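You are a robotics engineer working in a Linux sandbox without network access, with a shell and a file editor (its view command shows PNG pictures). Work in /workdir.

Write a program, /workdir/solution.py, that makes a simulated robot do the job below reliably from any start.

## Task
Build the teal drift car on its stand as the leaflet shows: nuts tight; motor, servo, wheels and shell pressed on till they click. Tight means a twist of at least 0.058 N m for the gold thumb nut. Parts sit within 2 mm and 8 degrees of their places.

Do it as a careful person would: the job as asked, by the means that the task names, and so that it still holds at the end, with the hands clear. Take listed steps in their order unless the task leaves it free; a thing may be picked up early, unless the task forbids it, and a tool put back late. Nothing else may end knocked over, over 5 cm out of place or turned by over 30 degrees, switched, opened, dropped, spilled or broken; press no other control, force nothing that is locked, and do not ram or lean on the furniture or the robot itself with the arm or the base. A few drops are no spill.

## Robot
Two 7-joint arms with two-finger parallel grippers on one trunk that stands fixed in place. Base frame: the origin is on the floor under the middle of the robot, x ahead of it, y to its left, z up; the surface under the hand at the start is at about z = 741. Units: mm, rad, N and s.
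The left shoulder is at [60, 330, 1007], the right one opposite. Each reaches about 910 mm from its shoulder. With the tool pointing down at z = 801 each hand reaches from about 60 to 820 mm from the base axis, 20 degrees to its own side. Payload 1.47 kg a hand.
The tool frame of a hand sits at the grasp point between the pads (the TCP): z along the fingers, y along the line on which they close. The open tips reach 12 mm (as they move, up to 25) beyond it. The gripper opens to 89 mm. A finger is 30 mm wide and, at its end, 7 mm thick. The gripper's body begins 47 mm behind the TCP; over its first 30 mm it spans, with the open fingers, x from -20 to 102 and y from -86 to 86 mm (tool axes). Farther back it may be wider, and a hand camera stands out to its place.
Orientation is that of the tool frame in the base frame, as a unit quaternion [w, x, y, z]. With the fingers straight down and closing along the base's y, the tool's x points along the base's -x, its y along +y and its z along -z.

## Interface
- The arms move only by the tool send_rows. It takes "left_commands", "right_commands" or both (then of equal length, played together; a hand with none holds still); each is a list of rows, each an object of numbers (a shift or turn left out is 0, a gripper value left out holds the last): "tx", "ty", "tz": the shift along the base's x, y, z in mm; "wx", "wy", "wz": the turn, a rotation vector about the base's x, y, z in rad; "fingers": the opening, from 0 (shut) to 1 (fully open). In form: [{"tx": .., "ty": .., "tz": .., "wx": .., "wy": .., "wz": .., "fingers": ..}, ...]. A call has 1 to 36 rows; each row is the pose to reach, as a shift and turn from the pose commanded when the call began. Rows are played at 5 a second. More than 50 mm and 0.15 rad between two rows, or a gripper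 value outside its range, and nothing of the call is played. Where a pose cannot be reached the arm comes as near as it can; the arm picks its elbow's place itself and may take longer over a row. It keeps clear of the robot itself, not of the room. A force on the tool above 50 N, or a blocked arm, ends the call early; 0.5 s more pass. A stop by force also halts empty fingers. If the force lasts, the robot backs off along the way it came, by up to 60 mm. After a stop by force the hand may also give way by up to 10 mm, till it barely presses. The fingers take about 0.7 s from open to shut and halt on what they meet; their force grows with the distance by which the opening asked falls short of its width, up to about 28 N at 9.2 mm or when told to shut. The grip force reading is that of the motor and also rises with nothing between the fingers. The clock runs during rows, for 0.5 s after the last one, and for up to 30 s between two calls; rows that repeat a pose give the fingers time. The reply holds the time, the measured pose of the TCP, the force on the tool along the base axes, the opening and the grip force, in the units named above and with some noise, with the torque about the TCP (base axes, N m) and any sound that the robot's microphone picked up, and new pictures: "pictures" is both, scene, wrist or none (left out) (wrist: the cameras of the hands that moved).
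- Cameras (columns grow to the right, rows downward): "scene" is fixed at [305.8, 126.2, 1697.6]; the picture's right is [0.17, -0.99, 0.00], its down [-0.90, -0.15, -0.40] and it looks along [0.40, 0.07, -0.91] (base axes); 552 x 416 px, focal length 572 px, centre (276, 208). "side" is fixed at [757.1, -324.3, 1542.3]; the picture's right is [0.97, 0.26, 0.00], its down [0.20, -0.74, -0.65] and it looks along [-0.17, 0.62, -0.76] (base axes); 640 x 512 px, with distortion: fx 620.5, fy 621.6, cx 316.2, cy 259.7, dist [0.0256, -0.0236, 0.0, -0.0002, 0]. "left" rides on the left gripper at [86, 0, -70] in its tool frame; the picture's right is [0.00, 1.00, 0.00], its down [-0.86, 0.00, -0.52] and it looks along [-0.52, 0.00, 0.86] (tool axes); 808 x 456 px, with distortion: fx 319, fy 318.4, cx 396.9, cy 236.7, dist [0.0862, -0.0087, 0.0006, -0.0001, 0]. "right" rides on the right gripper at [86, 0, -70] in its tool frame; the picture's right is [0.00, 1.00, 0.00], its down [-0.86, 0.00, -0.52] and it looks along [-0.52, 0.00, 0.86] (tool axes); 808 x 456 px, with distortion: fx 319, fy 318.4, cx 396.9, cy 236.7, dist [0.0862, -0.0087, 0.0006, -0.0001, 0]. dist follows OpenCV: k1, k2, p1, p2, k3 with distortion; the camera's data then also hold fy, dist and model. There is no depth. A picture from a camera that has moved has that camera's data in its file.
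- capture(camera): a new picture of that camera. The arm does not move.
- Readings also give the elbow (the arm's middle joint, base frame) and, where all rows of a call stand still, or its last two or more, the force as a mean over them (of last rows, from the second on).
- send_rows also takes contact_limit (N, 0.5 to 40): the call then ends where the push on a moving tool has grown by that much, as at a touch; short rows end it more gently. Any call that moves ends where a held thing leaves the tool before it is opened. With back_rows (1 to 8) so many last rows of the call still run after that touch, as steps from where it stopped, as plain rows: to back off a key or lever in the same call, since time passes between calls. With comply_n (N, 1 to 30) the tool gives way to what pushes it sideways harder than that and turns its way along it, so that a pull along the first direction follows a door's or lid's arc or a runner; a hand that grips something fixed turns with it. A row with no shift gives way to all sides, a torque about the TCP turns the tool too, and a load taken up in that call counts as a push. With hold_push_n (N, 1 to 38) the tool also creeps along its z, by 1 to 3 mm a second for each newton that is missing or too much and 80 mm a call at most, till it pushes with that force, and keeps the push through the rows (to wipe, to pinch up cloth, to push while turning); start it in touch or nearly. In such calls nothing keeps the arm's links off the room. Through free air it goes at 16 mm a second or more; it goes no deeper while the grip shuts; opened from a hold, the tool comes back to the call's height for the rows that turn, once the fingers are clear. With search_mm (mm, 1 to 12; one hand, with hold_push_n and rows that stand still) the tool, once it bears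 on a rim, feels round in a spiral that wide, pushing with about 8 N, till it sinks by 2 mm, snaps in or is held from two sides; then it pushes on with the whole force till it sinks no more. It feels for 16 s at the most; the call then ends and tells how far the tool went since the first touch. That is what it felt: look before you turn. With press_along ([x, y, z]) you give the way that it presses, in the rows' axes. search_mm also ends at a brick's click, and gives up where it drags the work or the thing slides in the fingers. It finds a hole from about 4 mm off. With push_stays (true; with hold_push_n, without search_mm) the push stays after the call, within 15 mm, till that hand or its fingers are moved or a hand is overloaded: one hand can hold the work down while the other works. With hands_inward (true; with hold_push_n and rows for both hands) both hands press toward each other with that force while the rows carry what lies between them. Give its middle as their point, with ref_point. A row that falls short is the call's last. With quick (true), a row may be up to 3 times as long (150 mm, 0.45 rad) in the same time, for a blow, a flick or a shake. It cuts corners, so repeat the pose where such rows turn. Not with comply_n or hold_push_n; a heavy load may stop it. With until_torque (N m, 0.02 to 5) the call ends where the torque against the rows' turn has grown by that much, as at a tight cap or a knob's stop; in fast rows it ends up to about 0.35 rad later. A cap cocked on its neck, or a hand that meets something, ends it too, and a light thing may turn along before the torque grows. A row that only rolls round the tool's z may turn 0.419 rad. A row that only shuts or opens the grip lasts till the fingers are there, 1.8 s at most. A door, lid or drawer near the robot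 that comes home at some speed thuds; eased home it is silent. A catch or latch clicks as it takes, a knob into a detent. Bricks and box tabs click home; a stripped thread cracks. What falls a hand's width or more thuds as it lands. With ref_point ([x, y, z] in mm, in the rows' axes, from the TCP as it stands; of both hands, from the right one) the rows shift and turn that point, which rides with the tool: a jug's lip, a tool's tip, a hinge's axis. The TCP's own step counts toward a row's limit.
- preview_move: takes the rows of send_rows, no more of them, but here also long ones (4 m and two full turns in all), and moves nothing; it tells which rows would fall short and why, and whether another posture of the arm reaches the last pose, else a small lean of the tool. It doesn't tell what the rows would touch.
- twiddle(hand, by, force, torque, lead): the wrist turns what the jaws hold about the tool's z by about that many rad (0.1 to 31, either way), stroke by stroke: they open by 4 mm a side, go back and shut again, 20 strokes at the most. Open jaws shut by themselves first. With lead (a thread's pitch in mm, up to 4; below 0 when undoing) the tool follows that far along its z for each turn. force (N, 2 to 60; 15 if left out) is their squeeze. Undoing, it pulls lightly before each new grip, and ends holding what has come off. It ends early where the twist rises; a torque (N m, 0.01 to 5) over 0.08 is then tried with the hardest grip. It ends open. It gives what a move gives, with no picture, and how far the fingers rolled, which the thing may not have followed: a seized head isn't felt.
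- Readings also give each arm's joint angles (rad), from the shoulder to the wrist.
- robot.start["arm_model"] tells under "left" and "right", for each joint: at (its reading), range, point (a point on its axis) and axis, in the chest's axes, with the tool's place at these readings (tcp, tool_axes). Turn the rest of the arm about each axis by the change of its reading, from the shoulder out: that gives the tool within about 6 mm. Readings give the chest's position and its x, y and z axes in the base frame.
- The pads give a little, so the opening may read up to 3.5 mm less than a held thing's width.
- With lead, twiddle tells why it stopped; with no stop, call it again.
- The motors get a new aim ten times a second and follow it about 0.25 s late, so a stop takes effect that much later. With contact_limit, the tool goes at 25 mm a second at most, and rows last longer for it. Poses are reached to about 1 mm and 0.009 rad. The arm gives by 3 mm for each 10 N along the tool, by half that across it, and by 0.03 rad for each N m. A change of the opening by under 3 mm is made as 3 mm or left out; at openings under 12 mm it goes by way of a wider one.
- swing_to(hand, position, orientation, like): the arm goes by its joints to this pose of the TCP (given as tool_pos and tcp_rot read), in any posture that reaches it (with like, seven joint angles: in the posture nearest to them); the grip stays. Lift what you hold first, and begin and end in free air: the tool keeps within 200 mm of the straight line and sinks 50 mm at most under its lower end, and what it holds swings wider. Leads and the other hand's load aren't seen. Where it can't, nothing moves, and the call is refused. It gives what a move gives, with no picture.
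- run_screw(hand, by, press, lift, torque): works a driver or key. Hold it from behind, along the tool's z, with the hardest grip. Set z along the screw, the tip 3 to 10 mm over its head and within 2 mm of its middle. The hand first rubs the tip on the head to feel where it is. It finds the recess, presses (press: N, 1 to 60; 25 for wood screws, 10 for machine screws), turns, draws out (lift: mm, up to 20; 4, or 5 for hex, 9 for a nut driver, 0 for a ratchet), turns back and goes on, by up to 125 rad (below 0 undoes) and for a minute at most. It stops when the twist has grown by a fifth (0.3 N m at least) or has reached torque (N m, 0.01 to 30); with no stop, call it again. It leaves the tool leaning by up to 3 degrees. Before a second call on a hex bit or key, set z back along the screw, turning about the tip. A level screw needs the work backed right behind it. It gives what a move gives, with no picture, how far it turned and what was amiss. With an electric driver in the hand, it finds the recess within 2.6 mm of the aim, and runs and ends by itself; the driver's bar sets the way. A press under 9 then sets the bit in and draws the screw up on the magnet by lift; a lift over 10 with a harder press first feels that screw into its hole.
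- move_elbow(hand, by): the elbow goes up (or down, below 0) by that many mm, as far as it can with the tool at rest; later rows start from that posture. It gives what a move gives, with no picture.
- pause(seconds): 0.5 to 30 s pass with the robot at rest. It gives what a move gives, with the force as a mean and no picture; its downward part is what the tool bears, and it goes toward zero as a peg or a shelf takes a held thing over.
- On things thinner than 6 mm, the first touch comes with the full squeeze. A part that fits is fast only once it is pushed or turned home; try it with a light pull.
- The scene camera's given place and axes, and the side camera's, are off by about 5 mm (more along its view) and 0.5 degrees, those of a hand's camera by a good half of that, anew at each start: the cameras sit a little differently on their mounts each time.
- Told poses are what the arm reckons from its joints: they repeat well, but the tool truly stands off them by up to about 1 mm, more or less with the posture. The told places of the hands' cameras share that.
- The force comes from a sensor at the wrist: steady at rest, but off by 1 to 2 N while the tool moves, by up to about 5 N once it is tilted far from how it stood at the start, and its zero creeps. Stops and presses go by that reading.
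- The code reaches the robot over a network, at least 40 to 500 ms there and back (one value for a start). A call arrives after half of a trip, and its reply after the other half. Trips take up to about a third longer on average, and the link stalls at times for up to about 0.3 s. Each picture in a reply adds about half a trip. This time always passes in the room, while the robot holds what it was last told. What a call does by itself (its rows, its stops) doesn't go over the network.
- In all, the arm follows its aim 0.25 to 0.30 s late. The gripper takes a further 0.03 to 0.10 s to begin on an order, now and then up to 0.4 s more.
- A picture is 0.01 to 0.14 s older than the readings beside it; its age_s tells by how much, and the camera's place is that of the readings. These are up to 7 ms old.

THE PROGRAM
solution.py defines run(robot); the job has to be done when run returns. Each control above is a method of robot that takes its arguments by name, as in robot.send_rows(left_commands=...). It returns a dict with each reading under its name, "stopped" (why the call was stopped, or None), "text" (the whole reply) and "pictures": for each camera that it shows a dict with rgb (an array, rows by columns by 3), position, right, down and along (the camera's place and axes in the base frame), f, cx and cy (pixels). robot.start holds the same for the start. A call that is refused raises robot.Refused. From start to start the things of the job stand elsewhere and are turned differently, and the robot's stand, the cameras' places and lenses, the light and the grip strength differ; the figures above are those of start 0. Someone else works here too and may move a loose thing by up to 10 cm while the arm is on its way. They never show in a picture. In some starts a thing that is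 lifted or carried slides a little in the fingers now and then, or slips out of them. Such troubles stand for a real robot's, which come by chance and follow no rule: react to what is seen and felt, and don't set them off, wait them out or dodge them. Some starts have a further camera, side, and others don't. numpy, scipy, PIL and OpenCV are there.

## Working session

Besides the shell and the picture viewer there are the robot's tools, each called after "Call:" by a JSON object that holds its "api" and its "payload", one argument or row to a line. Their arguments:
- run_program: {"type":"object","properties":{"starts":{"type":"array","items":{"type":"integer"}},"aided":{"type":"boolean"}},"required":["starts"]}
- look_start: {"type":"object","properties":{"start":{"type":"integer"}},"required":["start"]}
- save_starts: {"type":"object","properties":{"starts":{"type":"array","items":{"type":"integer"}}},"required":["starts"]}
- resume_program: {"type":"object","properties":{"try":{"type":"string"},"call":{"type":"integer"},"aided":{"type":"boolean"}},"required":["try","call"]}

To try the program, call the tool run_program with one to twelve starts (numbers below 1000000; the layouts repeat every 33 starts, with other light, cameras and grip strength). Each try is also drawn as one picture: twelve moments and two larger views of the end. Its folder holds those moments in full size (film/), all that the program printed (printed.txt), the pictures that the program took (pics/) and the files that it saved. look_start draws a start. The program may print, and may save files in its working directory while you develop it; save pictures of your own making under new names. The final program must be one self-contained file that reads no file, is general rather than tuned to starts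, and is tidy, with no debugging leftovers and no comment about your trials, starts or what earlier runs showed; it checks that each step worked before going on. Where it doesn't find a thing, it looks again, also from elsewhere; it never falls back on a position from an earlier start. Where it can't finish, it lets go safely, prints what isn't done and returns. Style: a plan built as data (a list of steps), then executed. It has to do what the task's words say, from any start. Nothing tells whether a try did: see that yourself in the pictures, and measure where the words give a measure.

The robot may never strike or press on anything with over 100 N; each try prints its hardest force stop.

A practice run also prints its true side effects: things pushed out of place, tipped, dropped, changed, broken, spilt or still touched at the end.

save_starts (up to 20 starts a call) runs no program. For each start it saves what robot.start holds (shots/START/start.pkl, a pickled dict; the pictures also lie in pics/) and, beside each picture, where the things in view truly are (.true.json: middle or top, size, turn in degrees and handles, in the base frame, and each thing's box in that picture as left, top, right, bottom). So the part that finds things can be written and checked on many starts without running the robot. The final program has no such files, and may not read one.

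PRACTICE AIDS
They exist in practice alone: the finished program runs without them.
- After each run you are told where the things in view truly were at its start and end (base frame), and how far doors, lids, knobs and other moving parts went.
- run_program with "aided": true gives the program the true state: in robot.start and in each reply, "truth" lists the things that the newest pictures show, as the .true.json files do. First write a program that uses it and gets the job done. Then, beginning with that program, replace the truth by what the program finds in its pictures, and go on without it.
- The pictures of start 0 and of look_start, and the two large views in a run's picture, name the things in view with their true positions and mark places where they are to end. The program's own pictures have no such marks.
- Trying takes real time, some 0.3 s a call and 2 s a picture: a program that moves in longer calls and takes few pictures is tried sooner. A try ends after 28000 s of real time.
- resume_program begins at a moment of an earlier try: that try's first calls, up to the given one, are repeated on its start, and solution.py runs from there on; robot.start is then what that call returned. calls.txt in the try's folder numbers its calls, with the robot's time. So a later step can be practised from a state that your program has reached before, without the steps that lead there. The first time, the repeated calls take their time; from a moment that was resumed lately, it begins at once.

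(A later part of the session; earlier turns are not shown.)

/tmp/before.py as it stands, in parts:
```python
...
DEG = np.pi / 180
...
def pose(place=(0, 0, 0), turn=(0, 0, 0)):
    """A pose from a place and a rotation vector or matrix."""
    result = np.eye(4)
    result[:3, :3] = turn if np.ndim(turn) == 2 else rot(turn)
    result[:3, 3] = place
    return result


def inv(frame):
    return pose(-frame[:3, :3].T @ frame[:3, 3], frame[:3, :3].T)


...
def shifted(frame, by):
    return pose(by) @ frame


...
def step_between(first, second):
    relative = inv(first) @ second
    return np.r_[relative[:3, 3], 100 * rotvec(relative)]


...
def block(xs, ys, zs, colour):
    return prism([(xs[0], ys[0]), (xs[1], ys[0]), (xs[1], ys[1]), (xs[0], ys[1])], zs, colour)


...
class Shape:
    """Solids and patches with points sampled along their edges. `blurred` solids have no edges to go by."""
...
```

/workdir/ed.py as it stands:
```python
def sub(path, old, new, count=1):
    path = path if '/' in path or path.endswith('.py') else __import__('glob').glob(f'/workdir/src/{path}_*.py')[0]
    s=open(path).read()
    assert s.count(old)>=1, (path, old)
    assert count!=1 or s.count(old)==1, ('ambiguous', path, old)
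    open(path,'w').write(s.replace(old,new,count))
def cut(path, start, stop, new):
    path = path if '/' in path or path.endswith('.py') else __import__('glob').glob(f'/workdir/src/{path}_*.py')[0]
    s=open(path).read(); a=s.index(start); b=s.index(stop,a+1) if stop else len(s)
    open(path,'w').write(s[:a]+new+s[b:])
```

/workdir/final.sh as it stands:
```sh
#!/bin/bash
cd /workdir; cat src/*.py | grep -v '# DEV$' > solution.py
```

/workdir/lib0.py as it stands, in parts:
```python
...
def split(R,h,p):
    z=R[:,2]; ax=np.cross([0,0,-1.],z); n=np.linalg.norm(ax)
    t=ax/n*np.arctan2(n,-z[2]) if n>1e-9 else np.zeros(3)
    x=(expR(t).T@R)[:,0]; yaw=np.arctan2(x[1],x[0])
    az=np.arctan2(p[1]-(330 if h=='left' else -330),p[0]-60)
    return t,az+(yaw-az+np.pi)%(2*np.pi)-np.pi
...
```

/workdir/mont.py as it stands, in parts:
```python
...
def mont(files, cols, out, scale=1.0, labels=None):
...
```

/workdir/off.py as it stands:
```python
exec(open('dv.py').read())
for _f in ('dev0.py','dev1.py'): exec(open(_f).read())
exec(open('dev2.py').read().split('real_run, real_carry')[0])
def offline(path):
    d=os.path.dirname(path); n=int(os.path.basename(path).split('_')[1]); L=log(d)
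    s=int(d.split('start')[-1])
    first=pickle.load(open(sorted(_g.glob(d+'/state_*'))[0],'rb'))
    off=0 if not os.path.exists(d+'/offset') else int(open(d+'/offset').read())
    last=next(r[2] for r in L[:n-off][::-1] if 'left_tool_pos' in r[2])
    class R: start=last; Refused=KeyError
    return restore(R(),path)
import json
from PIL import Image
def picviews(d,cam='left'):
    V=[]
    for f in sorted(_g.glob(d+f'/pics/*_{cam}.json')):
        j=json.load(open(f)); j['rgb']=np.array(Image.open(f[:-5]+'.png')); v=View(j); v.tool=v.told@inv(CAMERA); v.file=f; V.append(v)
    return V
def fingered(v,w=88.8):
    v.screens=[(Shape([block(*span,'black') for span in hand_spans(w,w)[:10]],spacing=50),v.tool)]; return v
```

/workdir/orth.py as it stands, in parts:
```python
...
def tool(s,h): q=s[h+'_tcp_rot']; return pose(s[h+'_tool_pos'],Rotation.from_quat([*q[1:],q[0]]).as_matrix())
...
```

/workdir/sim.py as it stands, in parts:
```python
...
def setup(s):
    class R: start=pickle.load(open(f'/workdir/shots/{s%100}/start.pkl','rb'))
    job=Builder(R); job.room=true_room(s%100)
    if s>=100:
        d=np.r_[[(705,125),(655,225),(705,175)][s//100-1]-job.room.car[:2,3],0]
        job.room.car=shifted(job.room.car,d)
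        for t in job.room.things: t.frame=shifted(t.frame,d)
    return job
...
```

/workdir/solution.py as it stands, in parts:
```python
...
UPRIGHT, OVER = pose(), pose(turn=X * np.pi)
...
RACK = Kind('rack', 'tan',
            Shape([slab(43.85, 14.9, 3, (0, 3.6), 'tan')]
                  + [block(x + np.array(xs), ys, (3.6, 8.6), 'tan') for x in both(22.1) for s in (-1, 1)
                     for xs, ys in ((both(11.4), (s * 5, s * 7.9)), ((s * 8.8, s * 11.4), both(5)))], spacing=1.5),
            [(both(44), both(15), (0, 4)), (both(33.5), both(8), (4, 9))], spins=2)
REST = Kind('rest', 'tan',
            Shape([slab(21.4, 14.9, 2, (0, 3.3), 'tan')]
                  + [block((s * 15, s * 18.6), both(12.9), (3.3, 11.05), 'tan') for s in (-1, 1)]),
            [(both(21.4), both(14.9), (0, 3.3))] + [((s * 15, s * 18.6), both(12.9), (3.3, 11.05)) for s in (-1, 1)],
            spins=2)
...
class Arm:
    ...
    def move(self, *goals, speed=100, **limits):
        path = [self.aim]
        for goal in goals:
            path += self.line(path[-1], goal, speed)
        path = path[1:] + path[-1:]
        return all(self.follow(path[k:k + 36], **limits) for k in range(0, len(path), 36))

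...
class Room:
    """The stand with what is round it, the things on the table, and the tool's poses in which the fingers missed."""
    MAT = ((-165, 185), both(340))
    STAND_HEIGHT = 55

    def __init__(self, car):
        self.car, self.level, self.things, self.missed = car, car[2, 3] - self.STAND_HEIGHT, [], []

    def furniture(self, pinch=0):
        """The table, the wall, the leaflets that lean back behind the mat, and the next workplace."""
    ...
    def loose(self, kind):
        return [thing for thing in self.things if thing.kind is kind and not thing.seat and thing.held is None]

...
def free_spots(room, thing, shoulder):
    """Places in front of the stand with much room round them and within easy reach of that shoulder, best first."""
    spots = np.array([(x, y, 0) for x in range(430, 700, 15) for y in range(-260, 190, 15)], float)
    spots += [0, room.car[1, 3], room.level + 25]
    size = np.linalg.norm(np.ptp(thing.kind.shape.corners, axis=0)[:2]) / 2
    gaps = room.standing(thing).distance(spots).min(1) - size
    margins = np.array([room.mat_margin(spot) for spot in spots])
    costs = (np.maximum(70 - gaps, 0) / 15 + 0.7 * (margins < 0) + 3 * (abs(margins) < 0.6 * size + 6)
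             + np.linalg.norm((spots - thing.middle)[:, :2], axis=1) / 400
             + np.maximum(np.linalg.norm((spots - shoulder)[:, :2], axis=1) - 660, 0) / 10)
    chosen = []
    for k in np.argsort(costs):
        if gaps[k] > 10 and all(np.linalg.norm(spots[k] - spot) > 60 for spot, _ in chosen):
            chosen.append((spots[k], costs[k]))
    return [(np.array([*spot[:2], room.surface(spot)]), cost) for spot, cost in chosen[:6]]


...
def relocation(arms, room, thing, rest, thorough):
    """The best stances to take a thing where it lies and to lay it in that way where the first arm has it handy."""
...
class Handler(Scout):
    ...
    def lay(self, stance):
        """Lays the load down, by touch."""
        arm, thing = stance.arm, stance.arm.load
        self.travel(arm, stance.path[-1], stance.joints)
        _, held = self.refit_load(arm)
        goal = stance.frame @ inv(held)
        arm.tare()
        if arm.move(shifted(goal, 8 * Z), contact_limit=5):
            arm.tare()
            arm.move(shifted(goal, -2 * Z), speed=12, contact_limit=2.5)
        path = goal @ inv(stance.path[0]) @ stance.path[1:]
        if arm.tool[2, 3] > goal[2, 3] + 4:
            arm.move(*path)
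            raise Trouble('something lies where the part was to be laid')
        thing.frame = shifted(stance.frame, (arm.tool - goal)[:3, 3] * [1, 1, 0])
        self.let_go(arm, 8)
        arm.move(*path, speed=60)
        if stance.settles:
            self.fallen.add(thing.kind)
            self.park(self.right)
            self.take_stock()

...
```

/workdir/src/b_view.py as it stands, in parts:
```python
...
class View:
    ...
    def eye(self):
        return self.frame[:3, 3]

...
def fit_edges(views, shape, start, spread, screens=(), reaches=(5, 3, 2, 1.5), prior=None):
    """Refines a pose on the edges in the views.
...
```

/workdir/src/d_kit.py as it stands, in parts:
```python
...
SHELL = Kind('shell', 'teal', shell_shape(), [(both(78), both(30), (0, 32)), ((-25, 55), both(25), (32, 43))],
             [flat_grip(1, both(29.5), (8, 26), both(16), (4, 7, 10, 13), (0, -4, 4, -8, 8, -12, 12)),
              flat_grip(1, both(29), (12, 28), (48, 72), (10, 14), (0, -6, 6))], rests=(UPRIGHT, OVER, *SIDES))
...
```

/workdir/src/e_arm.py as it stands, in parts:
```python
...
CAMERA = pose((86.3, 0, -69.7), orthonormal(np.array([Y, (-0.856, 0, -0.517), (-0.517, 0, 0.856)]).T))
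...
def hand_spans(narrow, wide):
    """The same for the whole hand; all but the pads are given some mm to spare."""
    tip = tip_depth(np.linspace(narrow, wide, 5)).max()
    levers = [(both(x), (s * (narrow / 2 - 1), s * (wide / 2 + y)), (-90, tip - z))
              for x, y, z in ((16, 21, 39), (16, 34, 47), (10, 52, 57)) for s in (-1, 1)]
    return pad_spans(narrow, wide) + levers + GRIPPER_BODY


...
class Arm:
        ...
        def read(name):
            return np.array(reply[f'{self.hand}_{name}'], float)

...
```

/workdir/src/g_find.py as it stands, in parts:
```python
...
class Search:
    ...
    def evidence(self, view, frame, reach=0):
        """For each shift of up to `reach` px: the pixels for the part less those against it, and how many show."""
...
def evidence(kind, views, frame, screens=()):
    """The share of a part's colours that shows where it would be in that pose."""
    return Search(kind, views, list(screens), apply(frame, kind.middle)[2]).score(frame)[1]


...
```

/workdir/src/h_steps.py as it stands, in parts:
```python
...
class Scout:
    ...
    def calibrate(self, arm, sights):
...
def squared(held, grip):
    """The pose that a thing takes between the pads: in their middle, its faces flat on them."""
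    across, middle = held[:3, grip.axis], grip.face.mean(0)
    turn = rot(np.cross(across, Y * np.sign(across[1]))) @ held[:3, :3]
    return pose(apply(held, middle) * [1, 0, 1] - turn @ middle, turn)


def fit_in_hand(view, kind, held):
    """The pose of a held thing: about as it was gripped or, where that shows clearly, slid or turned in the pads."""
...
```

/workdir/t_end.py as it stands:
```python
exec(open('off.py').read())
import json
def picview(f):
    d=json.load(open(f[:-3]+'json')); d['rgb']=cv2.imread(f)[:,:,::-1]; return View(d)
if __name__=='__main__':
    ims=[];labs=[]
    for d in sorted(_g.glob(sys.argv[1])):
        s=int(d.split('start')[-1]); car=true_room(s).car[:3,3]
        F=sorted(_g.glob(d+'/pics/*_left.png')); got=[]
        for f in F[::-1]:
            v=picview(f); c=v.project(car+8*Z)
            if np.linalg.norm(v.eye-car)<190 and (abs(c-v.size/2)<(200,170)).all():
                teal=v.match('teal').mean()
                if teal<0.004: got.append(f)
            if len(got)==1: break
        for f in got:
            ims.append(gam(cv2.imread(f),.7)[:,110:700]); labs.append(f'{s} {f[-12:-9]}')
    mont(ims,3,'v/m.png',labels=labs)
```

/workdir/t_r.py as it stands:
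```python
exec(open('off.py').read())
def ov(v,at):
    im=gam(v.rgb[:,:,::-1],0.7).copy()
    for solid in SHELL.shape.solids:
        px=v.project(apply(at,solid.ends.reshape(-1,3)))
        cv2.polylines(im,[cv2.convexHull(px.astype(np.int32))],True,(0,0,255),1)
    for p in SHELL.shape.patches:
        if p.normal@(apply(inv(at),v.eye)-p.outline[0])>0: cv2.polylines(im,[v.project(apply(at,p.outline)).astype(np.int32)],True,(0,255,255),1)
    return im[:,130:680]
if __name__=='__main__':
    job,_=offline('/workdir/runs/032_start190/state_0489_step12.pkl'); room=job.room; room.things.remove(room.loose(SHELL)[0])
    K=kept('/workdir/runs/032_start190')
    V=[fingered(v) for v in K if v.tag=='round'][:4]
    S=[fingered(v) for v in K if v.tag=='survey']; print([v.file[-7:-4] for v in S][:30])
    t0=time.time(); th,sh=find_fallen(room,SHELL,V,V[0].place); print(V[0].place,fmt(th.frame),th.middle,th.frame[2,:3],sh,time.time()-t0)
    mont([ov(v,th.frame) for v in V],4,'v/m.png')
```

View /workdir/v/m.png

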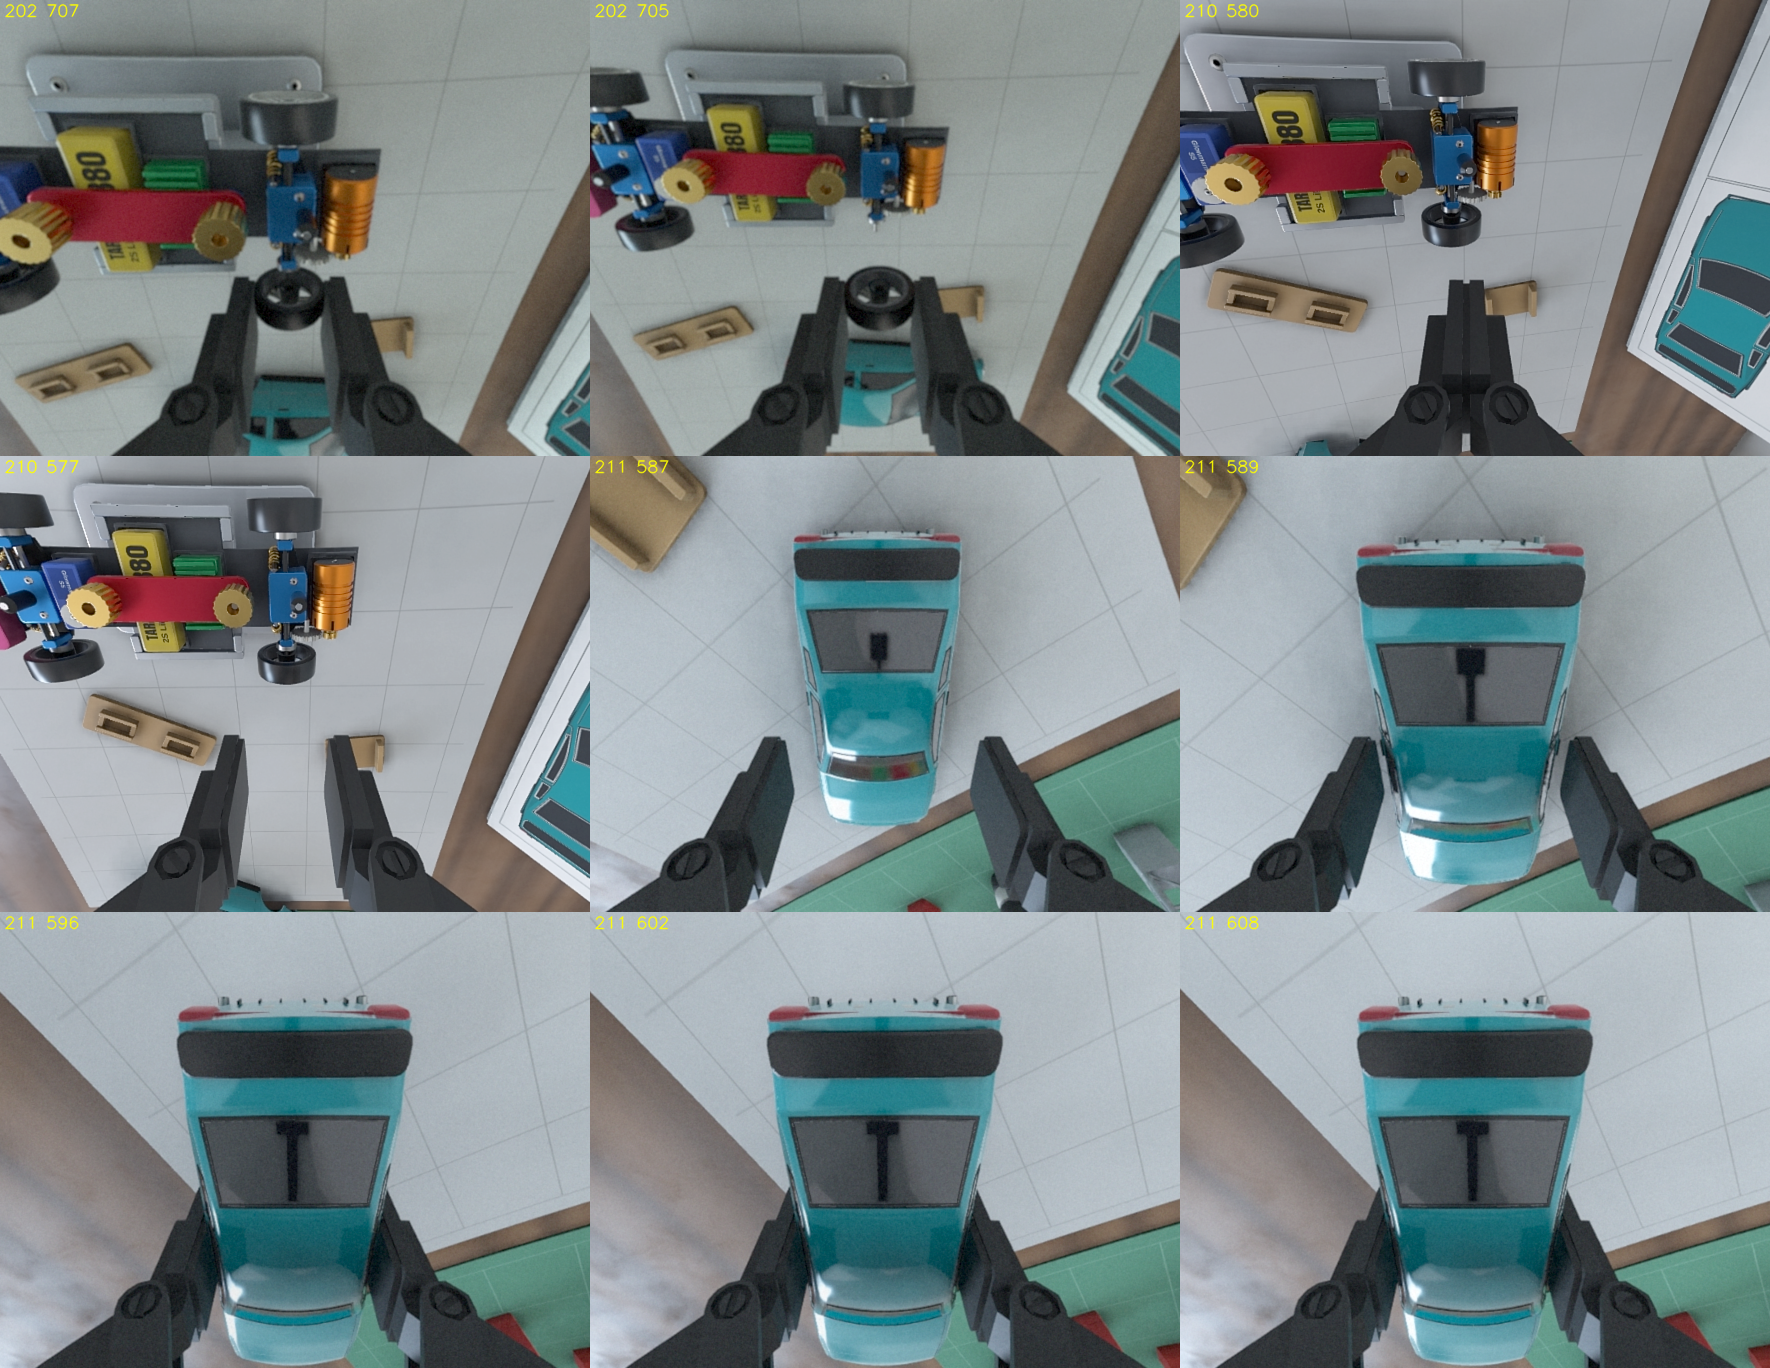

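```bash
cd /workdir && python - <<'EOF'
exec(open('t_end.py').read().split("if __name__")[0])
exec(open('t_r.py').read().split("if __name__")[0].split("\n",1)[1])
P=lambda n,h='right': picview(f'runs/041_start211/pics/{n}_{h}.png')
V=[P(n) for n in (579,581,583)]
mount,level,count=calibrate(V,742.3); print(step_between(np.eye(4),mount),level,count)
def M(n,w):
    v=P(n); v.frame=v.told@mount; v.tool=v.told@inv(CAMERA)
    v.screens=[(Shape([block(*s,'black') for s in hand_spans(w,w+5)[:10]],spacing=50),v.tool)]; return v
near=M(589,71); tool=shifted(near.tool,-12*Z)
frame=pose((709.6,-125,742.3),Z*(51*DEG))
for yaw in (51,231):
    f=fit_edges([M(587,71),near],SHELL.shape,pose((709.6,-125,742.3),Z*yaw*DEG),(2,2,.2,.3,.3,3),(),(6,4,3,2,1.5)); print(yaw,fmt(f[0]),f[1],evidence(SHELL,[near],f[0]))
    if evidence(SHELL,[near],f[0])>.5: frame=f[0]
held=squared(inv(tool)@frame,SHELL.grips[0]); ims=[]
for n in (596,602,608):
    v=M(n,56); f=fit_in_hand(v,SHELL,held); print(n,step_between(v.tool@held,f),evidence(SHELL,[v],f),evidence(SHELL,[v],v.tool@held)); ims.append(ov(v,f))
mont(ims,3,'v/m.png')
EOF
grep -h "laid" runs/0[34]*/notes.txt | cut -c1-120 | awk '{print}' | tail -70
```

```text
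[-1.8   0.86 -8.62  0.05 -0.13  0.53] 742.9586579501013 442
51 [ 708.6  -124.42  743.44] [ 0.09 -0.25 50.88] 0.6410835214446953 0.5834174120481591
231 [ 710.9  -124.45  742.28] [   0.03    0.   -130.62] 0.14906832298136646 0.03875852797942551
596 [ 0.08  0.03  0.27 -0.02  0.57  0.15] 0.47186200762108493 0.48380416819213595
602 [ 0.08  0.02  0.26 -0.04  0.56  0.12] 0.4703782723039924 0.4817478720817964
608 [ 0.08  0.02  0.26 -0.    0.58  0.1 ] 0.4665136579890246 0.4779441682206965
[120 341s]   laid [-0.16  0.07  1.84 -0.24 -0.15 -0.02] [ 0.4 -0.2 -0.3] None
[306 689s]   laid [ 0.12 -0.23  0.74  0.06  0.2  -0.47] [-0.6  0.1  0.4] stop
[32 68s]   laid [-0.    0.4   1.02  0.03  0.14 -0.06] [ 0.4 -0.2  1.2] None
[123 206s]   laid [-0.01  0.43  0.11  0.08  0.45  0.21] [-0.3  0.5  0. ] stop
[189 308s]   laid [-0.54  0.1  -1.13 -0.13  0.54  0.12] [-0.2  0.   0.6] stop
[311 623s]   laid [-0.29  0.55 -0.5   0.11  0.12  0.24] [-0.2 -0.3  0.5] stop
[578 1272s]   laid [ 1.07  0.28  1.36 -0.06  0.1  -0.2 ] [ 0.6  0.1 -0.3] None
[143 217s]   laid [-0.19 -0.07 -0.04 -0.05 -0.29  0.13] [0.3 0.2 0.5] stop
[30 62s]   laid [-0.9  -0.29  0.05 -0.19  0.31 -0.3 ] [0.1 0.1 0.7] stop
[85 145s]   laid [ 0.43 -0.57 -0.01  0.24  0.26 -0.43] [0.  0.2 0.3] stop
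[159 260s]   laid [ 0.14 -0.28 -0.14  0.15 -0.07  0.25] [ 0.1 -0.3  0.6] stop
[78 132s]   laid [ 0.36  0.49  0.11 -0.1   0.42 -0.37] [0.1 0.1 0.7] stop
[490 1043s]   laid [ 0.09 -0.34 -0.61 -0.06 -0.26 -0.26] [-0.3 -0.3 -0.1] stop
[99 192s]   laid [-0.07  0.01  0.79 -0.08  0.33 -0.1 ] [-0.1  0.3  0.5] stop
[153 270s]   laid [-0.16 -0.19 -0.06  0.25  0.5  -0.39] [0.1 0.  0.4] stop
[328 641s]   laid [ 0.09  0.04  0.59 -0.12  0.5   0.28] [ 0.2 -0.1  0.4] stop
[491 1043s]   laid [ 0.7   0.26 -0.33 -0.13  0.03 -0.25] [0.  0.2 0.3] stop
[65 100s]   laid [ 0.    0.48  0.87  0.41 -0.01 -0.24] [-0.1  0.2  0.6] stop
[143 210s]   laid [ 0.44 -0.1  -0.6  -0.09  0.4   0.28] [ 0.3 -0.2  0.5] stop
[187 270s]   laid [ 0.12  0.08  0.34  0.08  0.19 -0.06] [0.4 0.  0.1] stop
[72 135s]   laid [ 0.85 -0.9  -1.65 -0.05 -0.02 -0.43] [-0.3  0.   0.3] stop
[411 1065s]   laid [-0.11  0.03 -2.27 -0.15  0.17 -0.31] [0.7 0.1 0.2] stop
[37 69s]   laid [ 0.01 -0.36 -1.82 -0.11  0.55  0.03] [-0.1 -0.1  0.2] stop
[152 242s]   laid [ 0.36 -0.23 -0.38 -0.2   0.5  -0.33] [ 0.3 -0.3  0.6] stop
[195 308s]   laid [ 0.46 -0.8  -0.35  0.09  0.13 -0.22] [ 0.  -0.2  0.4] stop
[160 242s]   laid [ 0.1  -0.74  0.34 -0.02 -0.05  0.22] [-0.2 -0.3  0.1] stop
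[63 111s]   laid [-0.09  0.08  0.64  0.33  0.15 -0.12] [-0.1 -0.2  0.2] stop
[113 193s]   laid [-0.12  0.07  0.55 -0.03  0.3   0.31] [-0.4  0.1  0.4] stop
[155 259s]   laid [ 0.6   0.06 -0.1  -0.26  0.37 -0.04] [ 0.4 -0.3  0.1] stop
[513 1142s]   laid [-0.83  0.1  -1.52 -0.02  0.07 -0.07] [0.2 0.2 0.8] stop
[29 59s]   laid [-0.07  0.39  0.19  0.28  0.26  0.2 ] [0.  0.  0.4] stop
[503 1057s]   laid [ 0.24  0.34  0.15 -0.1  -0.12 -0.03] [-0.2 -0.2  0.1] stop
[65 107s]   laid [ 0.07 -0.32  0.03  0.32 -0.07  0.07] [ 0.  -0.1  0.2] stop
[113 213s]   laid [-0.03 -0.11 -0.2   0.    0.14  0.56] [0.3 0.  0.1] stop
[556 1241s]   laid [ 0.03  0.3   0.87 -0.45  0.43  0.03] [ 0.2 -0.2  0.7] stop
[51 92s]   laid [ 0.09 -0.06  0.2  -0.19 -0.03  0.17] [0.1 0.  0.6] stop
[105 166s]   laid [-0.32 -0.18  0.22  0.08  0.1   0.34] [ 0.3 -0.4  0.4] stop
[144 230s]   laid [-0.09 -0.67 -0.47  0.23  0.39  0.12] [0.3 0.  0.3] stop
[33 64s]   laid [ 0.28 -0.05  0.33  0.09 -0.49 -0.02] [0. 0. 1.] stop
[126 191s]   laid [ 0.3  -0.08  0.67  0.07  0.53 -0.07] [ 0.1 -0.3  0.4] stop
[192 282s]   laid [0.23 0.11 0.07 0.03 0.04 0.44] [-0.2 -0.4  0.4] stop
[312 576s]   laid [-0.07  0.21  0.36  0.3   0.33 -0.14] [0.2 0.  0.6] stop
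[33 54s]   laid [ 0.06 -0.41  0.14 -0.16 -0.2  -0.15] [ 0.3 -0.1  0.5] stop
[90 131s]   laid [ 0.03  0.15  0.1   0.17  0.12 -0.47] [ 0.4 -0.2  0.2] stop
[211 324s]   laid [-0.04 -0.05 -0.1   0.39  0.3  -0.2 ] [-0.3 -0.5  2. ] None
[596 1369s]   laid [ 1.85 -0.39  0.81  0.1  -0.37  0.17] [-0.1  0.   0.3] None
[104 150s]   laid [-0.5  -0.22  0.29 -0.06  0.08 -0.33] [ 0.6 -0.8  0.4] stop
[153 223s]   laid [ 0.1   0.34 -0.66 -0.15 -0.   -0.29] [ 0.2 -0.3  0.4] stop
[187 372s]   laid [-0.29  0.37  0.54 -0.03  0.65 -0.2 ] [ 0.1 -0.1  0.3] stop
[123 170s]   laid [-0.21 -0.14  0.68 -0.    0.47 -0.06] [0.2 0.1 0.2] stop
[519 1045s]   laid [ 0.23  0.12 -2.25 -0.03 -0.17 -0.22] [ 0.1 -0.2  0.4] stop
[66 104s]   laid [ 0.3  -0.45  0.48 -0.41 -0.2   0.11] [0.1 0.3 0.3] stop
[516 1033s]   laid [ 0.35  0.34 -0.46 -0.18 -0.01 -0.18] [0.  0.2 0.5] stop
```

```bash
cd /workdir && python - <<'EOF'
exec(open('t_end.py').read().split("if __name__")[0])
F=sorted(_g.glob('runs/041_start215/pics/*_*.png'))[-16:-1]
mont([cv2.resize(gam(cv2.imread(f),.7),None,fx=.5,fy=.5,interpolation=cv2.INTER_AREA) for f in F],4,'v/m.png',labels=[f.split('/')[-1][:-4] for f in F])
EOF
```

```text
(no output)
```

View /workdir/v/m.png

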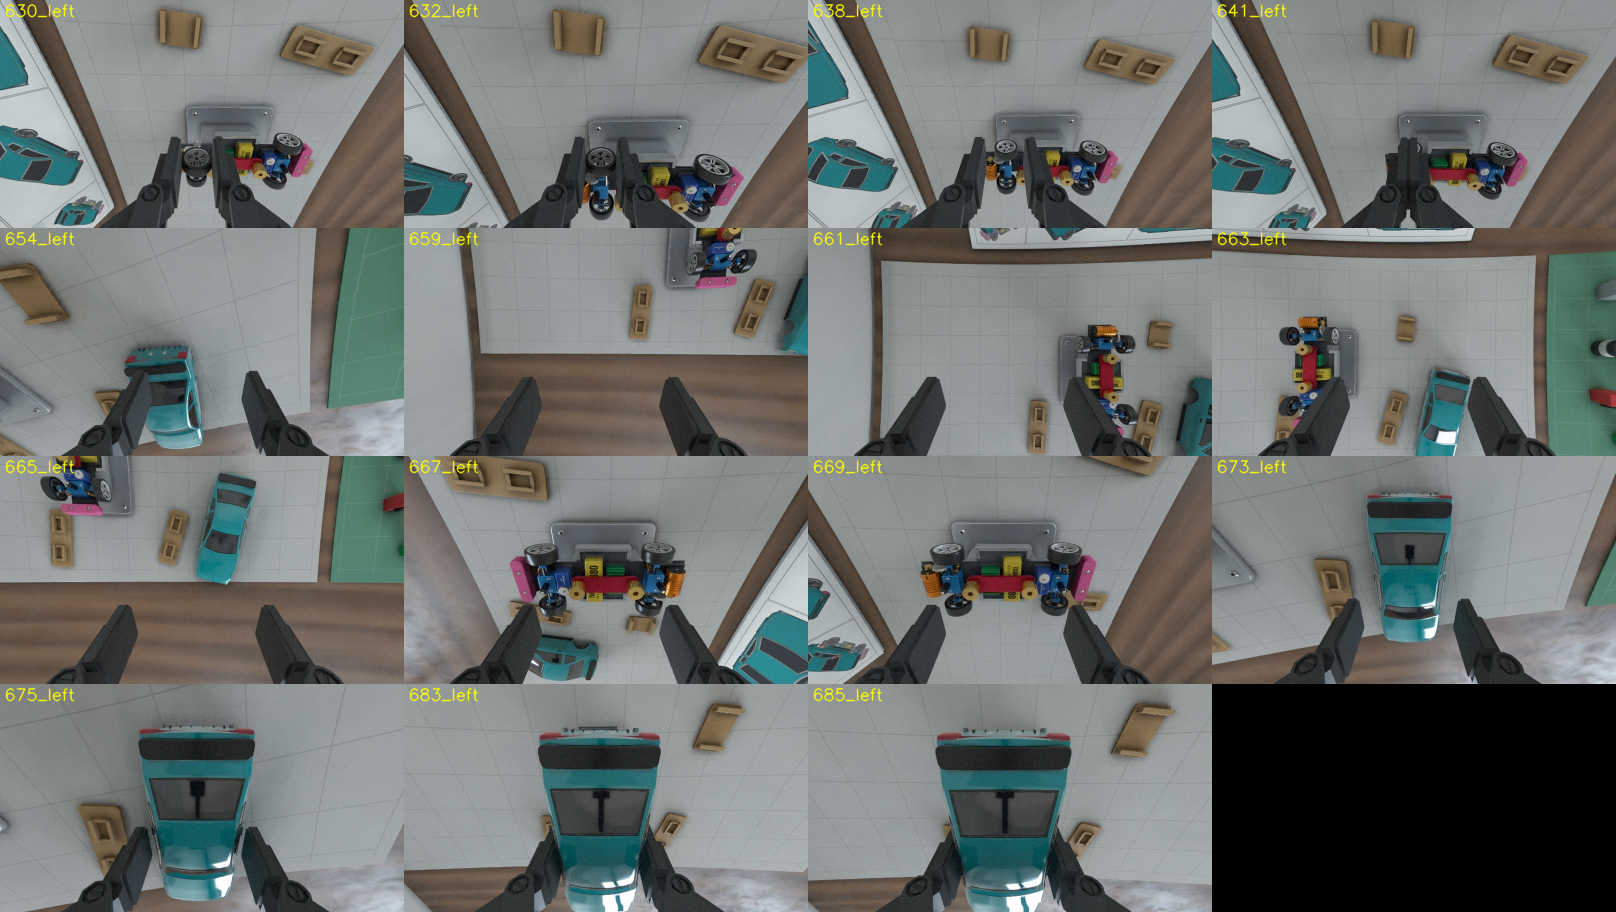

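```bash
cd /workdir && cp solution.py /tmp/final_041.py && python - <<'EOF'
from ed import *
sub('f','''    """The stand with what is round it, the things on the table, and the tool's poses in which the fingers missed."""''',
'''    """The stand with what is round it and the things on the table; also the tool's poses in which the fingers
    `missed`, and the places that were `blocked` when something was to be laid there."""''')
sub('f','''        self.car, self.level, self.things, self.missed = car, car[2, 3] - self.STAND_HEIGHT, [], []
''','''        self.car, self.level = car, car[2, 3] - self.STAND_HEIGHT
        self.things, self.missed, self.blocked = [], [], []
''')
sub('f','''    chosen = []
    for k in np.argsort(costs):
''','''    for place in room.blocked:
        costs += 5 * (np.linalg.norm((spots - place)[:, :2], axis=1) < size + 30)
    chosen = []
    for k in np.argsort(costs):
''')
sub('h','''        if arm.tool[2, 3] > goal[2, 3] + 4:
            arm.move(*path)
''','''        if arm.tool[2, 3] > goal[2, 3] + 4 + thing.kind.size / 60:
            self.room.blocked.append(stance.frame[:3, 3])
            arm.move(*path)
''')
EOF
./final.sh; diff /tmp/final_041.py solution.py; python - <<'EOF'
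exec(open('sim.py').read().split("if __name__")[0])
job=setup(13); room=job.room; th=room.loose(SHELL)[0]
room.things=[t for t in room.things if t.kind in (SHELL,RACK,REST)]
for _ in range(3):
    m=relocation(job.arms,room,th,UPRIGHT,False); print(m[1].frame[:3,3],m[1].cost); room.blocked.append(m[1].frame[:3,3])
EOF
python -c "import solution"
```

```text
952c952,953
<     """The stand with what is round it, the things on the table, and the tool's poses in which the fingers missed."""
---
>     """The stand with what is round it and the things on the table; also the tool's poses in which the fingers
>     `missed`, and the places that were `blocked` when something was to be laid there."""
957c958,959
<         self.car, self.level, self.things, self.missed = car, car[2, 3] - self.STAND_HEIGHT, [], []
---
>         self.car, self.level = car, car[2, 3] - self.STAND_HEIGHT
>         self.things, self.missed, self.blocked = [], [], []
1278a1281,1282
>     for place in room.blocked:
>         costs += 5 * (np.linalg.norm((spots - place)[:, :2], axis=1) < size + 30)
2001c2005,2006
<         if arm.tool[2, 3] > goal[2, 3] + 4:
---
>         if arm.tool[2, 3] > goal[2, 3] + 4 + thing.kind.size / 60:
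>             self.room.blocked.append(stance.frame[:3, 3])
[ 550. -105.  742.] 1.9423827955847999
[ 430. -120.  740.] 2.9897721314168946
[430.   0. 740.] 3.056247938492971
```

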